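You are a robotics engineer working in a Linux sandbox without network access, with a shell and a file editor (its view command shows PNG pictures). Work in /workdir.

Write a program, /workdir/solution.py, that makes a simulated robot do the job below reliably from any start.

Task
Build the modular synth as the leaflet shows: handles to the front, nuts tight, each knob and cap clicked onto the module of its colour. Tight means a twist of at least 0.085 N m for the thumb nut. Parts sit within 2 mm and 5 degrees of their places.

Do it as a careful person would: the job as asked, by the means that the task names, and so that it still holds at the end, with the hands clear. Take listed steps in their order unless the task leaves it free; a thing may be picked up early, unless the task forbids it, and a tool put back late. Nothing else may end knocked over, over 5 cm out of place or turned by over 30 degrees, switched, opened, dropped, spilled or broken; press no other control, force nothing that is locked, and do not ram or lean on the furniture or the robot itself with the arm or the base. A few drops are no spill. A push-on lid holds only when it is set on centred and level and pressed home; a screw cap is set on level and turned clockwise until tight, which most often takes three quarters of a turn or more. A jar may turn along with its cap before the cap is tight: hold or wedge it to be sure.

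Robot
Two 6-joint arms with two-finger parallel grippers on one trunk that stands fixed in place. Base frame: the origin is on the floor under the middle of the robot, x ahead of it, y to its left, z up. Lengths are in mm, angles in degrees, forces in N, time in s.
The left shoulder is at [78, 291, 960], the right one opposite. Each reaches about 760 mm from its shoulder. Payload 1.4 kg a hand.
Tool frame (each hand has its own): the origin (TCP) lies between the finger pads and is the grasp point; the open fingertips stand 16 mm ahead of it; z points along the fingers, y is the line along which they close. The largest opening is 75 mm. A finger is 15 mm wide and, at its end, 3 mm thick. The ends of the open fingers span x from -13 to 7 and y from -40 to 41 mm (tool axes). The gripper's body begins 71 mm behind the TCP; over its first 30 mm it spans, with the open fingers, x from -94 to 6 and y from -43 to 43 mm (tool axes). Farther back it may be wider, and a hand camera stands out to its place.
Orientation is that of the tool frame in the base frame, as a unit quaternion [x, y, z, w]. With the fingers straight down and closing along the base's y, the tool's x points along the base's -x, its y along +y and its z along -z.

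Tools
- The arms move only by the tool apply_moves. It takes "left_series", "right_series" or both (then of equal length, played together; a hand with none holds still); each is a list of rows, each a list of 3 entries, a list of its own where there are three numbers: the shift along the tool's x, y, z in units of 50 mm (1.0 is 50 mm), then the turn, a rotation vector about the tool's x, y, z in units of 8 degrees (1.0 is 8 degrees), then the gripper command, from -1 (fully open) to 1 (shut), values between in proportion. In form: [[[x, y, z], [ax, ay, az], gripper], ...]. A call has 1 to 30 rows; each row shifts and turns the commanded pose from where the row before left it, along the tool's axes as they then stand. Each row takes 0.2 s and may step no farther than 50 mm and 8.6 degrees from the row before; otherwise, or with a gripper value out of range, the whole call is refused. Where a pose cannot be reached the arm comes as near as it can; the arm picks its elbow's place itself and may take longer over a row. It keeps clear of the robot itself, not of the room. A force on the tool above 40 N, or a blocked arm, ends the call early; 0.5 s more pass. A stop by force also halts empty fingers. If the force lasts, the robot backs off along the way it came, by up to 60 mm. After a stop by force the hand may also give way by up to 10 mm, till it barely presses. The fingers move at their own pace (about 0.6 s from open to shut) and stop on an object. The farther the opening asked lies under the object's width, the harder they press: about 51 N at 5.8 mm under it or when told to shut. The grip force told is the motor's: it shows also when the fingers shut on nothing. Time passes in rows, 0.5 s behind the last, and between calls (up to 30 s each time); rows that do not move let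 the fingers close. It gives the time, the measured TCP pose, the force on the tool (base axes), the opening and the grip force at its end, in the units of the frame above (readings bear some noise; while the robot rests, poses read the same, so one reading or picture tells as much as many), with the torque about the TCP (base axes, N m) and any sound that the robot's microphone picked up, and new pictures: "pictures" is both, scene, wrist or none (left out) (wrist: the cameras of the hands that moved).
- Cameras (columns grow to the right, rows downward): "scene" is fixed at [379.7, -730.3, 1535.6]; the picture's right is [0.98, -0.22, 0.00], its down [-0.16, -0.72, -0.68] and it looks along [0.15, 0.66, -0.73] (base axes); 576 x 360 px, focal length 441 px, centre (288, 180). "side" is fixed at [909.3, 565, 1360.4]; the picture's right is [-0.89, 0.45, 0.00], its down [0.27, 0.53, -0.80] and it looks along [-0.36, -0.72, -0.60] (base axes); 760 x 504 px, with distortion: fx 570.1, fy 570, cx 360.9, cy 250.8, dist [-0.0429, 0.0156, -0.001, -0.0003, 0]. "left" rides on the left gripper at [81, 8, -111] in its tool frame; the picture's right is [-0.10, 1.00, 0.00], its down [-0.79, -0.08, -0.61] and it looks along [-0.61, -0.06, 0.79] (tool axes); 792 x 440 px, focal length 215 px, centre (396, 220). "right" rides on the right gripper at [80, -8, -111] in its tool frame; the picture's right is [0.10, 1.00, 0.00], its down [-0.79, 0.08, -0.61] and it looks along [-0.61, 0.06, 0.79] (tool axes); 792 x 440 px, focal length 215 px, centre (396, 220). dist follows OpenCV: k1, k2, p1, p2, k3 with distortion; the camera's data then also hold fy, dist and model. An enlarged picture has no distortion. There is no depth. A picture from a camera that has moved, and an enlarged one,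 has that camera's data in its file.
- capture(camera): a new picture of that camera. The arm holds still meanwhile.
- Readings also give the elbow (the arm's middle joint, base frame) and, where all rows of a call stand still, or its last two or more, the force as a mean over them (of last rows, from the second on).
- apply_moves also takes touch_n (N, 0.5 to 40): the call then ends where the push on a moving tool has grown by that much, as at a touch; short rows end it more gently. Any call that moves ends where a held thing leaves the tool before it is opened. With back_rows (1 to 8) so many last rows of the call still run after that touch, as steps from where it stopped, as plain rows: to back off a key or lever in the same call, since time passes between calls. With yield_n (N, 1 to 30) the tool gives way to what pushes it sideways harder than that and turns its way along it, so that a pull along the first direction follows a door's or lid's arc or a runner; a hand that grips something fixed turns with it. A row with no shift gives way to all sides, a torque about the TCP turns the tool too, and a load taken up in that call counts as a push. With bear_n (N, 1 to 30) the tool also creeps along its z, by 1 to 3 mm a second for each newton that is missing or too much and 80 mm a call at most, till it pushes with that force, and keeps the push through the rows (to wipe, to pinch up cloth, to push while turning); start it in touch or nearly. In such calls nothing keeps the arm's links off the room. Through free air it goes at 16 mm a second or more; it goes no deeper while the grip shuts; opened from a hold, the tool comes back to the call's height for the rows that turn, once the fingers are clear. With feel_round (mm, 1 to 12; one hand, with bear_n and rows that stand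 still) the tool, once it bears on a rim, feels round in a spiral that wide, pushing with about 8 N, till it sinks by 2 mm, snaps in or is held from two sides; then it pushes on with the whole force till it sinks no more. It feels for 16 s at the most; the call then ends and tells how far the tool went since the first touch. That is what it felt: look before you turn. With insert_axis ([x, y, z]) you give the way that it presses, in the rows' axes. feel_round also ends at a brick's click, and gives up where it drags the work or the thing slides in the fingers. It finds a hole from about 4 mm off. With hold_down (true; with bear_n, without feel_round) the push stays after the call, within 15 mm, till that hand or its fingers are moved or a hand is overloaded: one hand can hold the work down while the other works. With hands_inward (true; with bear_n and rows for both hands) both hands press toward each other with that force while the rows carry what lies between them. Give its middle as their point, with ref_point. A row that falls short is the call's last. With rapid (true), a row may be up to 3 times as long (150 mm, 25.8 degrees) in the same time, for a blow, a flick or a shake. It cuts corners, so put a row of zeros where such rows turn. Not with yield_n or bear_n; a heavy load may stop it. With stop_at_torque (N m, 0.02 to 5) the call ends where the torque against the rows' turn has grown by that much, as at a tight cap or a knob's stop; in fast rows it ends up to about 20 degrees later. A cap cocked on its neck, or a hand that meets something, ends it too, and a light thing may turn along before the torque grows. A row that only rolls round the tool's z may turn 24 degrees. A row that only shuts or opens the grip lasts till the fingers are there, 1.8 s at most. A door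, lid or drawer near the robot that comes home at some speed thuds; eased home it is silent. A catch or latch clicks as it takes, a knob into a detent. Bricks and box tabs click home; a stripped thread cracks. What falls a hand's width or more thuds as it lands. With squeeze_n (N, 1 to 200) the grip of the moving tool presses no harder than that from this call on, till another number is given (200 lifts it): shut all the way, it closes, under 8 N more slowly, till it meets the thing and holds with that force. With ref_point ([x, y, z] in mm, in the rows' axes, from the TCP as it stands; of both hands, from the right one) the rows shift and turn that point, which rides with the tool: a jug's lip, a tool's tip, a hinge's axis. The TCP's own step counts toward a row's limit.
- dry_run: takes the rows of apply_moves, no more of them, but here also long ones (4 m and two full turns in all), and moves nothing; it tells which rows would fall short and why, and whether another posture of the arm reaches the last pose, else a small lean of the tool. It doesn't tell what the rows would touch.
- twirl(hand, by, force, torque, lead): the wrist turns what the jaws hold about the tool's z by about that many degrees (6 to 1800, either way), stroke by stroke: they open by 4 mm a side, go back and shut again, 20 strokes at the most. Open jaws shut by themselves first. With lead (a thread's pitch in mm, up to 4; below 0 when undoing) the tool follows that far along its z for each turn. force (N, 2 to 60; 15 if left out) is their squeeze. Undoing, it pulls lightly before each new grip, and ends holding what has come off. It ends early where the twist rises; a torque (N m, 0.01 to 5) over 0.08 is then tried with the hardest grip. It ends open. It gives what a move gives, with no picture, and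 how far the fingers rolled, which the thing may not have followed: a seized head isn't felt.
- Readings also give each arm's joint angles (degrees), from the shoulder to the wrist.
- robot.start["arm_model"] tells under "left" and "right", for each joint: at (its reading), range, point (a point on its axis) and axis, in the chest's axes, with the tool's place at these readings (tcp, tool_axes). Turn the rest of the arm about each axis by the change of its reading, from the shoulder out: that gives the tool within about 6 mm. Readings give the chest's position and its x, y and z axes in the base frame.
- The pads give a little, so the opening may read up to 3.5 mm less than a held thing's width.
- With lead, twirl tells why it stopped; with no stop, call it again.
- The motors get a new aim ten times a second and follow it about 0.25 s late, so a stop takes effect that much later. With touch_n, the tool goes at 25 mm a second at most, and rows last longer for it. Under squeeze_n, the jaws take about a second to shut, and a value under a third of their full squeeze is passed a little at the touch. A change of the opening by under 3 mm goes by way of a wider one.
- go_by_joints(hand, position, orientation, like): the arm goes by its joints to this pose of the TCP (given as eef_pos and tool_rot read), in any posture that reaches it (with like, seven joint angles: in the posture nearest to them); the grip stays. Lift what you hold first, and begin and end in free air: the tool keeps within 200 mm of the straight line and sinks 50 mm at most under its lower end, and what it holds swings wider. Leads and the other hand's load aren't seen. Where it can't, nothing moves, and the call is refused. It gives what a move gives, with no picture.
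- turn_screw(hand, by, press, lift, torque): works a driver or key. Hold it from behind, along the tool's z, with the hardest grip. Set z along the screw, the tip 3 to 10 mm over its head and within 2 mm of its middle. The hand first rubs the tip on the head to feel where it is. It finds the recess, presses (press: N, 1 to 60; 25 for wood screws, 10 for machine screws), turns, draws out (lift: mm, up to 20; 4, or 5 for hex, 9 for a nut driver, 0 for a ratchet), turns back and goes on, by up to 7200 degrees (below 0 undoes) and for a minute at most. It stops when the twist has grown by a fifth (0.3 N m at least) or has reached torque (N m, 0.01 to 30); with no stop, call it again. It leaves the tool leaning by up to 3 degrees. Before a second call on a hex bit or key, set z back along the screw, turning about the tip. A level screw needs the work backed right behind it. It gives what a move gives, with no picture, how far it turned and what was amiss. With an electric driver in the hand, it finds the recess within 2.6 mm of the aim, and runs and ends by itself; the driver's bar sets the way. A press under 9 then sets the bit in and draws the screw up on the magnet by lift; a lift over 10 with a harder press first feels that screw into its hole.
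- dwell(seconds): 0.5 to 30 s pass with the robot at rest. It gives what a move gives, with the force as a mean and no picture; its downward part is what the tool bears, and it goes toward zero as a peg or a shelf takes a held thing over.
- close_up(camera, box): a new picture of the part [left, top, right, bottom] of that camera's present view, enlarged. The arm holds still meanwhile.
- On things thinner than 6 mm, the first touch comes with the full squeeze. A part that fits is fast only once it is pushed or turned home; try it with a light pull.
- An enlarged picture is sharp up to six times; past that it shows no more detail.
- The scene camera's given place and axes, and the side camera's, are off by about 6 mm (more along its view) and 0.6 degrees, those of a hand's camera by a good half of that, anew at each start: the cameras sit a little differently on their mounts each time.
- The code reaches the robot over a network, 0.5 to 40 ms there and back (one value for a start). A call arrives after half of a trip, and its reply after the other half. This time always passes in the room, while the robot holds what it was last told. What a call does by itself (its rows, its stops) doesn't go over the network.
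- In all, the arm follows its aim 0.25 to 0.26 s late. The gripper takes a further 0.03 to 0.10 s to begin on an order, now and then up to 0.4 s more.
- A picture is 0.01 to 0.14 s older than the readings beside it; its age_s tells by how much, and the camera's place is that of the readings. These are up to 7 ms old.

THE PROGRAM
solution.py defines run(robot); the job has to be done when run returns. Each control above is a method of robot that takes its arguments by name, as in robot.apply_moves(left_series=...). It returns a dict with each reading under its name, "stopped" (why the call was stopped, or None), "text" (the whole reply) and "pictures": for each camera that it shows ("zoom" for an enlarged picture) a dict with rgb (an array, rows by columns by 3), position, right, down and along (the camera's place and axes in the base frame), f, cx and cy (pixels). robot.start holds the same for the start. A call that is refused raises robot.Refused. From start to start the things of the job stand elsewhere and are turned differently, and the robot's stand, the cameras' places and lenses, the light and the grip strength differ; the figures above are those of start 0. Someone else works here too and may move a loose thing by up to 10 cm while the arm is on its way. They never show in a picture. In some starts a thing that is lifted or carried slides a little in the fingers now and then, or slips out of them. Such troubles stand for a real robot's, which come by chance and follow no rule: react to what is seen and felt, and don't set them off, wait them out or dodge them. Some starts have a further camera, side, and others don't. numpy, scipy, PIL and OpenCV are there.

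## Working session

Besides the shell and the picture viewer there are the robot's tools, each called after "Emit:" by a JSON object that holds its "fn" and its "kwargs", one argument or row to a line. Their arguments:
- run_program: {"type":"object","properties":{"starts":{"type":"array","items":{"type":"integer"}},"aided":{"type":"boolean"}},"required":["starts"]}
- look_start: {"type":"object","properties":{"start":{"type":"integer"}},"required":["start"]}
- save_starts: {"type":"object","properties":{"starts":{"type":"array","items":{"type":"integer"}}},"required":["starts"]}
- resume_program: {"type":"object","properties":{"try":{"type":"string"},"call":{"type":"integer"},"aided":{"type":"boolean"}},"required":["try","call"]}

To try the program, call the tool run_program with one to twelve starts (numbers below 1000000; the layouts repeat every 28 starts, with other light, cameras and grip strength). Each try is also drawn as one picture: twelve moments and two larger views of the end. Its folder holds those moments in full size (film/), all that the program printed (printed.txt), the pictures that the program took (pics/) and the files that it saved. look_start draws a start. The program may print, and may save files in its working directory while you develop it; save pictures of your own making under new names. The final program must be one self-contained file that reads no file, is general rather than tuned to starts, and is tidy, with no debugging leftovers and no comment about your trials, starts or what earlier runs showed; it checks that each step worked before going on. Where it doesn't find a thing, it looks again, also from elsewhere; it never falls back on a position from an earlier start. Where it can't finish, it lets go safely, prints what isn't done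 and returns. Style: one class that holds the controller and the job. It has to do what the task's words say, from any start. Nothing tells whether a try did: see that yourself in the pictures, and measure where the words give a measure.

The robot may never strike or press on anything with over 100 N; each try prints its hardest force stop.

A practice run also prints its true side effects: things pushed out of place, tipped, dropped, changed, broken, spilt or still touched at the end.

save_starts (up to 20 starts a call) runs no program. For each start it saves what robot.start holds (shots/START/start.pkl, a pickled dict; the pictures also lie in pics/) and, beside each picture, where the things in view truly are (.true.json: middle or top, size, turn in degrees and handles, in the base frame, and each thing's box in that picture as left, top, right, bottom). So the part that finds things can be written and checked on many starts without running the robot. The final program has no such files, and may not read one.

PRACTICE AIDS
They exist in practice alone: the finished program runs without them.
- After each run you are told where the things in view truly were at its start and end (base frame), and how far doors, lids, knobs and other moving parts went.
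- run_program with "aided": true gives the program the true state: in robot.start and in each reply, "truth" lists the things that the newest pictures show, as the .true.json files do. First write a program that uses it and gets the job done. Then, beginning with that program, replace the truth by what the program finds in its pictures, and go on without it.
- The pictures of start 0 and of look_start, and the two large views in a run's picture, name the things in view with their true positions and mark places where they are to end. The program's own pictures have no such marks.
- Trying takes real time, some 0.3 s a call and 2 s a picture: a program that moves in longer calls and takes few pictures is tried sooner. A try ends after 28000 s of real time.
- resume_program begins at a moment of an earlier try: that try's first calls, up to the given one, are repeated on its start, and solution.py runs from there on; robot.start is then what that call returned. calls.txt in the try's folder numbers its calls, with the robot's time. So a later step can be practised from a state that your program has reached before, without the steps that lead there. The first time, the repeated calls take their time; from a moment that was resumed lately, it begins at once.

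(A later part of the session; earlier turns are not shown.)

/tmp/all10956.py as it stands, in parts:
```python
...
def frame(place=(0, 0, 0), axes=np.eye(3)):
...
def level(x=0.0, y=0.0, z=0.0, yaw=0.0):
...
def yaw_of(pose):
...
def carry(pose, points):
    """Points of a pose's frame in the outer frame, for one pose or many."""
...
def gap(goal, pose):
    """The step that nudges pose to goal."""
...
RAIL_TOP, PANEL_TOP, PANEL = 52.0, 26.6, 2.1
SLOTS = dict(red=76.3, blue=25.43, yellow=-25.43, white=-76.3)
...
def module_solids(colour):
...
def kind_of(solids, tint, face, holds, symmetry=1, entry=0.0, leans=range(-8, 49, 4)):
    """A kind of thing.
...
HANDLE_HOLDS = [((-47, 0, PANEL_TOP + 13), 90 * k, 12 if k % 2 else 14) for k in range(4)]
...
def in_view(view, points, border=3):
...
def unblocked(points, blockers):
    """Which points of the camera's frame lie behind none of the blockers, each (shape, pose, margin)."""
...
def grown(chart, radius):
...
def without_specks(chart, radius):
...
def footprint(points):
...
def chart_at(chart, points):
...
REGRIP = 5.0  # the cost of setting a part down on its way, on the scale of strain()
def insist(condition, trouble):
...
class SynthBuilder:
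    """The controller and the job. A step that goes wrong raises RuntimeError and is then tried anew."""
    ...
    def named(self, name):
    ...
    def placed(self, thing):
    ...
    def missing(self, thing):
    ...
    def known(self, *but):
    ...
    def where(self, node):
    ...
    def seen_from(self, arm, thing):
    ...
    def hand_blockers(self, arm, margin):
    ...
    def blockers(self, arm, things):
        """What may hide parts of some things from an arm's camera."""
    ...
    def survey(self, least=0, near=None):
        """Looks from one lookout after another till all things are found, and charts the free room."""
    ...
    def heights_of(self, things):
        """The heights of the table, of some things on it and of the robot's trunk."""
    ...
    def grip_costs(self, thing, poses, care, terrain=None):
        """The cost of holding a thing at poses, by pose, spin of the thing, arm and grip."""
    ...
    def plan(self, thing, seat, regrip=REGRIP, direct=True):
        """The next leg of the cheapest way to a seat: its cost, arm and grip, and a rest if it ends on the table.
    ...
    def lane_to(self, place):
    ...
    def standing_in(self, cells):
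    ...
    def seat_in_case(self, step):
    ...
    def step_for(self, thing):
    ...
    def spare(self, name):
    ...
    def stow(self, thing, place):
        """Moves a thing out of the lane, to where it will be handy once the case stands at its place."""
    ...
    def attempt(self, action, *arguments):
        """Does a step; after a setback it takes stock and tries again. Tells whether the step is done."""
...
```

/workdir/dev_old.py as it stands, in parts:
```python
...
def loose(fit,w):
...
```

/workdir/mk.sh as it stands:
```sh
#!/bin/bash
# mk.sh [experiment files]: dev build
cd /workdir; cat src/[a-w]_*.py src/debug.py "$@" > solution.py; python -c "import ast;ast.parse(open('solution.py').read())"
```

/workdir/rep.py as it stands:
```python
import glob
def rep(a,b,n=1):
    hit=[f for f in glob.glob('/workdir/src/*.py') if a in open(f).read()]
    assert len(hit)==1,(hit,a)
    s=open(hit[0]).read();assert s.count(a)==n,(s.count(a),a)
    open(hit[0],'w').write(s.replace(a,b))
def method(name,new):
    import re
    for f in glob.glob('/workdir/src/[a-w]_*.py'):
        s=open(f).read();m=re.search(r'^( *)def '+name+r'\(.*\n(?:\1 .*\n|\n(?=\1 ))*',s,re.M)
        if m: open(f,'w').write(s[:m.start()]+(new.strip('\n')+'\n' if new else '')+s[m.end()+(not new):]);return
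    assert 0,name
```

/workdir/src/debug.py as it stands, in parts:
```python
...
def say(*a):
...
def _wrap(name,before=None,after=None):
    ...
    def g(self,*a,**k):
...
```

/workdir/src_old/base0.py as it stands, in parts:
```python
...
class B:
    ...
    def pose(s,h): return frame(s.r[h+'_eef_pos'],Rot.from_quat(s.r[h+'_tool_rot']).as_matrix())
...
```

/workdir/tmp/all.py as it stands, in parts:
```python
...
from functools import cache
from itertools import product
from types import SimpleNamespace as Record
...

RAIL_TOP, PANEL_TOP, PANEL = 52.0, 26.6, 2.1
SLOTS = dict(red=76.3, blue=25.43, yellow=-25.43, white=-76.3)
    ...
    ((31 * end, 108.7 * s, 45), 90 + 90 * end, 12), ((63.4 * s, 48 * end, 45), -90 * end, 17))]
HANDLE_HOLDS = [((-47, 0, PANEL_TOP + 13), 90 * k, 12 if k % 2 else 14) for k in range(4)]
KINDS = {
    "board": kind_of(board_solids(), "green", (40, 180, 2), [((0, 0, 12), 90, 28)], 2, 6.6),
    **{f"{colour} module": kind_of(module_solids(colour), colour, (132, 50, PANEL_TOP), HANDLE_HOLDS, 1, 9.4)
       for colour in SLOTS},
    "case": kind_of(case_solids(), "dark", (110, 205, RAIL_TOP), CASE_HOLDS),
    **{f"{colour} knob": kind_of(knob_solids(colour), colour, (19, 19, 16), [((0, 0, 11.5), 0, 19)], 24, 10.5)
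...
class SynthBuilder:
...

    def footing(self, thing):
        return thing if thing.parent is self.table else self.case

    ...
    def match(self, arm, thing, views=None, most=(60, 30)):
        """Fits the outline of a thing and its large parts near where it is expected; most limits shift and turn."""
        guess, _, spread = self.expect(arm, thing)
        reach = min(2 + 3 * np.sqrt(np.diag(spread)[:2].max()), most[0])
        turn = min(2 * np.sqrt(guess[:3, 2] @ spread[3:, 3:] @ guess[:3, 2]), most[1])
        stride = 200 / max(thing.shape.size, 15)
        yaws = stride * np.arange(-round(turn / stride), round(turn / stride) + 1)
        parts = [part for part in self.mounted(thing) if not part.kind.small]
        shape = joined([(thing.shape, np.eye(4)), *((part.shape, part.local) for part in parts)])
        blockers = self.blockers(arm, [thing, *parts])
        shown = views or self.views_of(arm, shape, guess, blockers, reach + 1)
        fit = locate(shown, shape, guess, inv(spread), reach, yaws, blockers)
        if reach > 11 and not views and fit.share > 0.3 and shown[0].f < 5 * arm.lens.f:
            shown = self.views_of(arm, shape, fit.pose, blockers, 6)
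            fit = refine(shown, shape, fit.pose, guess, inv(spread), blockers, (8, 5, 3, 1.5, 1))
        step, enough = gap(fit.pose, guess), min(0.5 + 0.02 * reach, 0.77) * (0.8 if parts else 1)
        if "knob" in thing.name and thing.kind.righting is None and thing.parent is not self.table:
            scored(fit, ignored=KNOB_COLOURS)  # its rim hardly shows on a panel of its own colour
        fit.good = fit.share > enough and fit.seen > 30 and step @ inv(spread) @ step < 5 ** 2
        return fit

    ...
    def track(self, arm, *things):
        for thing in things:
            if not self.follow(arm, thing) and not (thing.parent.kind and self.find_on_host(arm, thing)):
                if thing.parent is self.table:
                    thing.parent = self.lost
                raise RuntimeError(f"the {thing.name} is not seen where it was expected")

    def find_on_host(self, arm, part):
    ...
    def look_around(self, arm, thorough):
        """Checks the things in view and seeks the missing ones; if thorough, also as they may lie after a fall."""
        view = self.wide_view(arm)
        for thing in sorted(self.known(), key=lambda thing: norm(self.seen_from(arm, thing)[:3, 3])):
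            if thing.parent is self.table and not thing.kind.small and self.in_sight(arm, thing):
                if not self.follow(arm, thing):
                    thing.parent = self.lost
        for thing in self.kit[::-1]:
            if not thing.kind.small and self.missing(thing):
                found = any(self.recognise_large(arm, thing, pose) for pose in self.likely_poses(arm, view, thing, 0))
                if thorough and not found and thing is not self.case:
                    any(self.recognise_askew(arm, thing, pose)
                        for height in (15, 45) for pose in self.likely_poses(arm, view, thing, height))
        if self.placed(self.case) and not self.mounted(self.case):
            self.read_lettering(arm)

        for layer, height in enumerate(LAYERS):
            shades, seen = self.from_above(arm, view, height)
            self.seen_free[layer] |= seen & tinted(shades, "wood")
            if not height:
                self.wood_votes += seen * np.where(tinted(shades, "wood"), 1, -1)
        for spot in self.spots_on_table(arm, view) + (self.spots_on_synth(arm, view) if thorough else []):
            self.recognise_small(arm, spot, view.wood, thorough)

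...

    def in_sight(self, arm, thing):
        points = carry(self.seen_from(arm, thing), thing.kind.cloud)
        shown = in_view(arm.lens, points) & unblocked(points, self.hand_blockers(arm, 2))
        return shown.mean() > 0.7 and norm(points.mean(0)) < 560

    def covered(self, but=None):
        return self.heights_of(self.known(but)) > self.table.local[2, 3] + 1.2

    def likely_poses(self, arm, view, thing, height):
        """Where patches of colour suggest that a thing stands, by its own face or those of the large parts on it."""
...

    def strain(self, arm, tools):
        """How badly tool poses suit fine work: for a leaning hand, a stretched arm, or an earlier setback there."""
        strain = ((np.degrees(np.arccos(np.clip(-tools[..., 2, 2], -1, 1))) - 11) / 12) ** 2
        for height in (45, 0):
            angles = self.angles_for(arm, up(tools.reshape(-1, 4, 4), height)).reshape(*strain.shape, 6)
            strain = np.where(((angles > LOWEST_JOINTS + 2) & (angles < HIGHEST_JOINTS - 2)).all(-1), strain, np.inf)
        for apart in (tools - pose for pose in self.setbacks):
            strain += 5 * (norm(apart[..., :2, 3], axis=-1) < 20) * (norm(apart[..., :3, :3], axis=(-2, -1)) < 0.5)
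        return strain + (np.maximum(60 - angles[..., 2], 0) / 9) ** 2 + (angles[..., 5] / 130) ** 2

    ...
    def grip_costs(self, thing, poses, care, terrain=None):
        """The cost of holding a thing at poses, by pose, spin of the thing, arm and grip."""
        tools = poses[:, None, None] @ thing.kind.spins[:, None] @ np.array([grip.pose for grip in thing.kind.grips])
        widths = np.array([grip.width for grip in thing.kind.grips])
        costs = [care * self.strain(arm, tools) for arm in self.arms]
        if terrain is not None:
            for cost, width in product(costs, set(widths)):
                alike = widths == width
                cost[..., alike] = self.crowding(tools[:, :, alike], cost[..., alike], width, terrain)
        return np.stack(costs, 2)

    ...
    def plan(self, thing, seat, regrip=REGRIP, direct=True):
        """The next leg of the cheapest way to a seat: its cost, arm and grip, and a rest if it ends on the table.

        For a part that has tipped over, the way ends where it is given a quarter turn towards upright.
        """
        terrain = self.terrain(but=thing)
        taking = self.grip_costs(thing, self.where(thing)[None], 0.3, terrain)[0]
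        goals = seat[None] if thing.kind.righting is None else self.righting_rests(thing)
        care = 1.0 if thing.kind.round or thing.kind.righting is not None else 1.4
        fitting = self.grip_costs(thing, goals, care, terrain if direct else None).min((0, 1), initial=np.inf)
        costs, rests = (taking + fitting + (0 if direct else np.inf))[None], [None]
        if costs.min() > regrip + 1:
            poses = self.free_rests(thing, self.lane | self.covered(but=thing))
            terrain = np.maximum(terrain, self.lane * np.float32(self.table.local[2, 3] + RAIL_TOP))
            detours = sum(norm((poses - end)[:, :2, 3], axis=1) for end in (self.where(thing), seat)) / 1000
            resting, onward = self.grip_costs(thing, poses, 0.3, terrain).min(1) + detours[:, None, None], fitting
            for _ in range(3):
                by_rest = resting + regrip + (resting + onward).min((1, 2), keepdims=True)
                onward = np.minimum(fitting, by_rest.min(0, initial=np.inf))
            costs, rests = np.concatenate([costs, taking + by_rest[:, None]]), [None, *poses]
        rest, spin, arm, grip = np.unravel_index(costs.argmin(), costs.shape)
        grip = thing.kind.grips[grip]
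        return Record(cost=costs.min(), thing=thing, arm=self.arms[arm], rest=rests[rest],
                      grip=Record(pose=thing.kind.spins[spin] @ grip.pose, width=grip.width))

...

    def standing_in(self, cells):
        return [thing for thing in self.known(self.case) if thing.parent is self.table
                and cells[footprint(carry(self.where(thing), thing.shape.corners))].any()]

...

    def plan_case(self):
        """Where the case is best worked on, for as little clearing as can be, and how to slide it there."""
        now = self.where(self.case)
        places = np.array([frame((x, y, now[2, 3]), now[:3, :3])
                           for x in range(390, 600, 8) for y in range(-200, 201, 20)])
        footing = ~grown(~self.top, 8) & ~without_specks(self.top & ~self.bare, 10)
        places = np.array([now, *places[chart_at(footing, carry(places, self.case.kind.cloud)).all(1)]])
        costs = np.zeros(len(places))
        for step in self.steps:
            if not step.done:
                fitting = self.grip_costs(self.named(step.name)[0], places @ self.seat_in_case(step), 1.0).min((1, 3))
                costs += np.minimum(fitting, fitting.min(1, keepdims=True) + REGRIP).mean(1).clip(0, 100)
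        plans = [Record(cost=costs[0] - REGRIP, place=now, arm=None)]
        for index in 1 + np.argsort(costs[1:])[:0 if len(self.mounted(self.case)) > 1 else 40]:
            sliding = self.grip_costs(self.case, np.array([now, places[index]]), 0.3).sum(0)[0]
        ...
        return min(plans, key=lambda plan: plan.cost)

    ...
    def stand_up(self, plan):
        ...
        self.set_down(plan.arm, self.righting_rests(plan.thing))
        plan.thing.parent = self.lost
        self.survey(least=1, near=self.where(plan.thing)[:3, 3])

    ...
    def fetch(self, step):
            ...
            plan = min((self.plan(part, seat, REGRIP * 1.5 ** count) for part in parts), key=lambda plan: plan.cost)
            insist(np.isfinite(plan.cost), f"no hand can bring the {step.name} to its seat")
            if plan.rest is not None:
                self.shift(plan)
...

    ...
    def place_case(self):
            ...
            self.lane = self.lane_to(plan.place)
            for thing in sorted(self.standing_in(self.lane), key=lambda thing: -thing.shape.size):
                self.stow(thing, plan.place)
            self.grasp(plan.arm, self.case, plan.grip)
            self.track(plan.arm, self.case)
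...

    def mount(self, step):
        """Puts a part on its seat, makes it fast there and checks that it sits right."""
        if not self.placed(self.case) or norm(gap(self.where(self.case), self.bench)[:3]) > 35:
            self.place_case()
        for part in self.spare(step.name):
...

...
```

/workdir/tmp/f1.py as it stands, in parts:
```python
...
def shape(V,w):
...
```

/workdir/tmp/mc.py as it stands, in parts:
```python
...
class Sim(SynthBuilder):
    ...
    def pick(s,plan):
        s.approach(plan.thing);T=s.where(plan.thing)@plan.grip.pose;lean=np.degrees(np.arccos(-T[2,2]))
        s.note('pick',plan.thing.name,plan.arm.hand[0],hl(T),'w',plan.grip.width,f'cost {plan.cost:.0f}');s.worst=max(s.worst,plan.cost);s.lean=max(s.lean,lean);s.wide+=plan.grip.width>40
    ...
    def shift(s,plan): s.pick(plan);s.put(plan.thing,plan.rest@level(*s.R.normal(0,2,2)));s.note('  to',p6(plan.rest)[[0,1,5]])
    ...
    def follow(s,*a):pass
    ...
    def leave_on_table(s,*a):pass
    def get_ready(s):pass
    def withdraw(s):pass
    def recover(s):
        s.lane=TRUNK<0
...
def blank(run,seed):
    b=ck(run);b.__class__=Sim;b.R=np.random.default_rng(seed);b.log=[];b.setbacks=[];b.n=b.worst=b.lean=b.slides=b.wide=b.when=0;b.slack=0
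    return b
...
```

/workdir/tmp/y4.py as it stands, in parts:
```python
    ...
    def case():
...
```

```bash
cd /workdir && cp -r src tmp/src_run034 && cat > tmp/e67.py <<'EOF'
from rep import *
rep('RAIL_TOP, PANEL_TOP, PANEL = 52.0, 26.6, 2.1','RAIL_TOP, SYNTH_TOP, PANEL_TOP, PANEL = 52.0, 74.0, 26.6, 2.1')
rep('''HANDLE_HOLDS = [((-47, 0, PANEL_TOP + 13), 90 * k, 12 if k % 2 else 14) for k in range(4)]
''','''HANDLE_HOLDS = [((-47, 0, PANEL_TOP + 13), 90 * k, 12 if k % 2 else 14) for k in range(4)]
PANEL_HOLD = ((50, 0, PANEL_TOP - 2), 180, 50)  # a last resort, to fetch a module whose handle is out of reach
''')
rep('''    **{f"{colour} module": kind_of(module_solids(colour), colour, (132, 50, PANEL_TOP), HANDLE_HOLDS, 1, 9.4)
       for colour in SLOTS},
''','''    **{f"{colour} module": kind_of(module_solids(colour), colour, (132, 50, PANEL_TOP), [*HANDLE_HOLDS, PANEL_HOLD],
                                   1, 9.4, leans=range(-8, 57, 4)) for colour in SLOTS},
''')
rep('''        costs = [care * self.strain(arm, tools) for arm in self.arms]
''','''        costs = [care * self.strain(arm, tools) + REGRIP * (widths == PANEL_HOLD[2]) for arm in self.arms]
''')
rep('''            terrain = np.maximum(terrain, self.lane * np.float32(self.table.local[2, 3] + RAIL_TOP))
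''','''            terrain = np.maximum(terrain, self.as_high_as_synth(self.lane))
''')
rep('''    def strain(self, arm, tools):
''','''    def as_high_as_synth(self, cells):
        return np.float32(self.table.local[2, 3] + SYNTH_TOP * cells)

    def strain(self, arm, tools):
''')
rep('''    def footing(self, thing):
''','''    def loose(self, *but):
        return [thing for thing in self.known(self.case, *but) if thing.parent is self.table]

    def footing(self, thing):
''')
method('standing_in','''
    def stands_in(self, thing, cells):
        return cells[footprint(carry(self.where(thing), thing.shape.corners))].any()

    def barred(self, thing, place=None):
        """Whether the synth keeps the hands from a thing, as it stands or once it is built at a place."""
        if place is None:
            terrain = self.heights_of(part for part in self.known(thing) if self.footing(part) is self.case)
        else:
            terrain = self.as_high_as_synth(grown(footprint(carry(place, self.case.shape.corners)), 18))
        return np.isinf(self.grip_costs(thing, self.where(thing)[None], 0.3, terrain)).all()
''')
method('plan_case','''
    def work_places(self):
        """The case's place and those that it may be slid to, with the cost of doing the remaining steps there."""
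        now = self.where(self.case)
        places = np.array([frame((x, y, now[2, 3]), now[:3, :3])
                           for x in range(390, 600, 8) for y in range(-200, 201, 20)])
        footing = ~grown(~self.top, 8) & ~without_specks(self.top & ~self.bare, 10)
        places = np.array([now, *places[chart_at(footing, carry(places, self.case.kind.cloud)).all(1)]])
        costs = np.zeros(len(places))
        for step in self.steps:
            if not step.done:
                fitting = self.grip_costs(self.named(step.name)[0], places @ self.seat_in_case(step), 1.0).min((1, 3))
                costs += np.minimum(fitting, fitting.min(1, keepdims=True) + REGRIP).mean(1).clip(0, 100)
        return places, costs

    def plan_case(self):
        """Where the case is best worked on, how to slide it there, and which parts it would run into or bar."""
        places, costs = self.work_places()
        parts = sorted(self.loose(), key=lambda part: -part.shape.size)
        stuck = np.array([self.barred(part) for part in parts])
        clearing = np.where(stuck, 100, [REGRIP * (1 if part.kind.small else 2) for part in parts])
        taking = self.grip_costs(self.case, places[:1], 0.3, self.terrain(but=self.case))[0, 0]
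        best = Record(cost=costs[0] - REGRIP + clearing @ stuck, place=places[0], arm=None)
        for index in 1 + np.argsort(costs[1:])[:200 if stuck.any() else 40]:
            place, lane = places[index], self.lane_to(places[index])
            sliding = costs[index] + taking + self.grip_costs(self.case, place[None], 0.3)[0, 0]
            in_way = [self.stands_in(part, lane) for part in parts]
            if sliding.min() + clearing @ in_way < best.cost:
                in_way = [hit or self.barred(part, place) for part, hit in zip(parts, in_way)]
            if (cost := sliding.min() + clearing @ in_way) < best.cost:
                arm, grip = np.unravel_index(sliding.argmin(), sliding.shape)
                best = Record(cost=cost, place=place, arm=self.arms[arm], grip=self.case.kind.grips[grip],
                              in_way=list(compress(parts, in_way)))
        return best
''')
rep('from itertools import product','from itertools import compress, product')
rep('''            for thing in sorted(self.standing_in(self.lane), key=lambda thing: -thing.shape.size):
                self.stow(thing, plan.place)
''','''            for thing in plan.in_way:
                self.stow(thing, plan.place)
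            self.survey(least=4)
            insist(not any(self.stands_in(thing, ~grown(~self.lane, 6)) for thing in self.loose()),
                   "something has come into the way of the case")
''')
rep('''        if not self.placed(self.case) or norm(gap(self.where(self.case), self.bench)[:3]) > 35:
''','''        if (not self.placed(self.case) or norm(gap(self.where(self.case), self.bench)[:3]) > 35
                or any(map(self.barred, self.spare(step.name)))):
''')
rep('''            insist(np.isfinite(plan.cost), f"no hand can bring the {step.name} to its seat")
''','''            if np.isinf(plan.cost):
                self.lose(plan.thing)
                raise RuntimeError(f"no hand can bring the {step.name} from where it was seen to its seat")
''')
rep('''                if thing.parent is self.table:
                    thing.parent = self.lost
                raise RuntimeError(f"the {thing.name} is not seen where it was expected")
''','''                self.lose(thing)
                raise RuntimeError(f"the {thing.name} is not seen where it was expected")

    def lose(self, thing):
        """Has a thing on the table sought anew."""
        if thing.parent is self.table:
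            thing.parent = self.lost
''')
rep('''        plan.thing.parent = self.lost
''','''        self.lose(plan.thing)
''')
rep('''            if thing.parent is self.table and not thing.kind.small and self.in_sight(arm, thing):
                if not self.follow(arm, thing):
                    thing.parent = self.lost
''','''            if thing.parent is self.table and self.in_sight(arm, thing) and not self.follow(arm, thing):
                self.lose(thing)
''')
method('in_sight','''
    def in_sight(self, arm, thing):
        points = carry(self.seen_from(arm, thing), thing.kind.cloud)
        if thing.kind.small:
            shown = in_view(arm.lens, points, 10) & unblocked(points, self.blockers(arm, [thing]))
            return shown.all() and norm(points.mean(0)) < 380
        shown = in_view(arm.lens, points) & unblocked(points, self.hand_blockers(arm, 2))
        return shown.mean() > 0.7 and norm(points.mean(0)) < 560
''')
rep('''        fit.good = fit.share > enough and fit.seen > 30 and step @ inv(spread) @ step < 5 ** 2
''','''        mistaken = thing.parent is self.table and thing.kind.small and any(
            other.kind.small and norm((self.seen_from(arm, other) - fit.pose)[:3, 3]) < 12 for other in self.loose(thing))
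        fit.good = fit.share > enough and fit.seen > 30 and step @ inv(spread) @ step < 5 ** 2 and not mistaken
''')
EOF
PYTHONPATH=. python tmp/e67.py && python - <<'EOF'
s=open('/workdir/tmp/mc.py').read()
s=s.replace("    def get_ready(s):pass\n","    def get_ready(s):pass\n    def survey(s,*a,**k):pass\n").replace("np.arccos(-T[2,2])","np.arccos(min(1,-T[2,2]))").replace("b.slack=0","b.slack=int(os.environ.get('SLACK',0))")
open('/workdir/tmp/mc.py','w').write(s)
EOF
(timeout 500 python tmp/mc.py 15 16 17 v > tmp/mcA.txt 2>&1 & timeout 500 python tmp/mc.py 22 23 17 v > tmp/mcB.txt 2>&1; wait); head -22 tmp/mcA.txt tmp/mcB.txt; timeout 300 python tmp/mc.py x
```

```text
==> tmp/mcA.txt <==
15 ok picks 23 slides 1 worst 12 lean 44 wide 0 t 16 
pick board r [518. -27. 760.] h90 l24 w 28 cost 8
  to [ 460. -244.  165.]
pick yellow module l [651. 106. 786.] h16 l44 w 14 cost 12
  to [484. 248. -15.]
pick blue knob l [413.  62. 760.] h-42 l12 w 19 cost 6
  to [424. 200.   0.]
pick yellow knob l [559. 114. 760.] h-18 l20 w 19 cost 9
  to [508. 176.   0.]
pick nut l [455.  64. 760.] h-37 l12 w 15 cost 9
  to [508. 308.   0.]
SLIDE [658.1 -54.8 -12.6] [491.8   1.7 -18.7] mounted 0 right [ -34. -109.   53.] h-0 l28
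pick board r [ 459. -247.  760.] h75 l20 w 28 cost 1
pick red module l [586. 201. 788.] h19 l20 w 14 cost 1
pick blue module r [ 623. -339.  788.] h8 l24 w 14 cost 3
pick yellow module l [441. 256. 788.] h-15 l12 w 14 cost 0
pick white module r [ 683. -246.  787.] h4 l36 w 14 cost 9
pick nut l [505. 307. 759.] h-0 l28 w 15 cost 4
pick nut r [ 425. -166.  760.] h22 l16 w 15 cost 0
pick nut l [469. 198. 759.] h-17 l32 w 15 cost 4
pick nut l [570. 154. 759.] h-10 l32 w 15 cost 5
MOVED red knob [ 496.7 -314.    26.1]

==> tmp/mcB.txt <==
22 ok picks 25 slides 1 worst 21 lean 56 wide 0 t 24 
pick board r [424. -92. 760.] h72 l12 w 28 cost 6
  to [ 472. -340.  135.]
pick nut l [570. -13. 758.] h-68 l44 w 15 cost 12
  to [388. 116.   0.]
SLIDE [ 598.7 -117.3  -96.4] [490.7 -81.3 -99.4] mounted 0 right [  32. -109.   53.] h180 l12
pick board r [ 474. -341.  760.] h45 l12 w 28 cost 0
pick red module l [596. 278. 788.] h-22 l24 w 14 cost 13
  to [472. 104.   0.]
pick red module r [425. 103. 787.] h90 l32 w 12 cost 7
pick blue module r [ 646. -338.  787.] h-23 l32 w 14 cost 11
  to [532.  32. -15.]
pick blue module r [488.  39. 788.] h75 l24 w 12 cost 3
pick yellow module l [667.  61. 785.] h-54 l56 w 12 cost 21
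  to [544. 272.   0.]
pick yellow module l [499. 270. 788.] h90 l24 w 12 cost 3
pick white module r [ 561. -237.  788.] h90 l12 w 12 cost 1
MOVED nut [ 646.3 -454.7   -8.4]
Setback: moved.
pick nut r [385. 116. 760.] h45 l20 w 15 cost 1
pick nut r [431.  52. 760.] h26 l16 w 15 cost 0
pick nut l [621.  40. 759.] h-26 l40 w 15 cost 10
True
12.314135551452637
pick board r [483. -41. 756.] h113 l12 w 28 cost 7
  to [ 424. -328.  165.]
pick red knob r [ 433. -202.  756.] h15 l12 w 19 cost 6
  to [ 484. -364.    0.]
SLIDE [643. -72.  -4.] [451.9 -78.6  -9.7] mounted 0 right [ -33. -109.   53.] h-0 l24
pick board r [ 424. -328.  756.] h75 l12 w 28 cost 0
pick red module l [661. 221. 783.] h-6 l28 w 14 cost 5
pick blue module r [ 535. -329.  784.] h-1 l12 w 14 cost 0
pick yellow module l [675. 113. 782.] h15 l44 w 14 cost 12
  to [592. 116. -30.]
pick yellow module l [553. 140. 784.] h-30 l16 w 14 cost 1
pick white module r [ 581. -235.  784.] h-9 l16 w 14 cost 1
```

```bash
cd /workdir && (SLACK=100 nohup python tmp/mc.py 1000 1260 5 > tmp/mcA.txt 2>&1 &) ; (nohup python tmp/mc.py 0 130 > tmp/mcB.txt 2>&1 &) ; cat > tmp/y9.py <<'EOF'

def experiment(b):
    b.attempt(b.get_ready)
    gc=SynthBuilder.grip_costs;force=[None]
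    def grip_costs(s,thing,poses,care,terrain=None):
        c=gc(s,thing,poses,care,terrain)
        if force[0] and len(poses)==1 and care==0.3 and 'module' in thing.name:
            w,l=force[0];ok=np.array([(g.width==50)==(w==50) and abs(np.degrees(np.arccos(min(1,-g.pose[2,2])))-l)<1 for g in thing.kind.grips]);c=np.where(ok,c,np.inf)
        return c
    SynthBuilder.grip_costs=grip_costs
    mods=[t for t in b.loose() if 'module' in t.name]
    flipped=[t for t in mods if abs(yaw_of(t.local))>120]
    far=sorted(mods,key=lambda t:-np.hypot(t.local[0,3]-60,abs(t.local[1,3])-300))
    jobs=[(flipped[0],50,l) for l in (48,40,44)] if flipped else [(far[0],14,56),(far[1],14,52),(far[2],14,56)]
    def job(t,w,l,same):
        force[0]=w,l
        try: p=b.plan(t,level(450,0,b.table.local[2,3])@b.step_for(t).seat,direct=False)
        finally: force[0]=None
        say('=== FORCED',t.name,w,l,p.cost)
        if np.isfinite(p.cost):
            if same: p.rest=level(25)@b.where(t)
            b.shift(p);_print('forced',t.name,w,l,'ok',gap(b.where(t),p.rest).round(1))
        else: _print('forced',t.name,w,l,'no plan')
    for k,(t,w,l) in enumerate(jobs): b.attempt(job,t,w,l,w==50 and k<2)
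    b.attempt(b.place_case)
    n=3+int(b.reading['clock'])%2
    if not all(b.attempt(b.mount,s) for s in b.steps[:n]): return
    ba=SynthBuilder.barred;old=b.where(b.case)
    SynthBuilder.barred=lambda s,t,place=None:(t.name==b.steps[n].name and norm(((s.where(s.case) if place is None else place)-old)[:2,3])<(15 if place is None else 55)) or ba(s,t,place)
    ok=all(b.attempt(b.mount,s) for s in b.steps[n:5])
    _print('mounted',ok,'slid with',n,gap(b.where(b.case),old).round())
    b.survey(least=8);_print('missing',[t.name for t in b.kit if b.missing(t)])
    b.attempt(b.withdraw)
_wrap('lose',lambda s,t:(say('LOSE',t.name,s.where(t)[:2,3].round()),_print('lose',t.name,round(s.reading['clock']))))
EOF
./mk.sh tmp/y9.py
```

```text
(no output)
```

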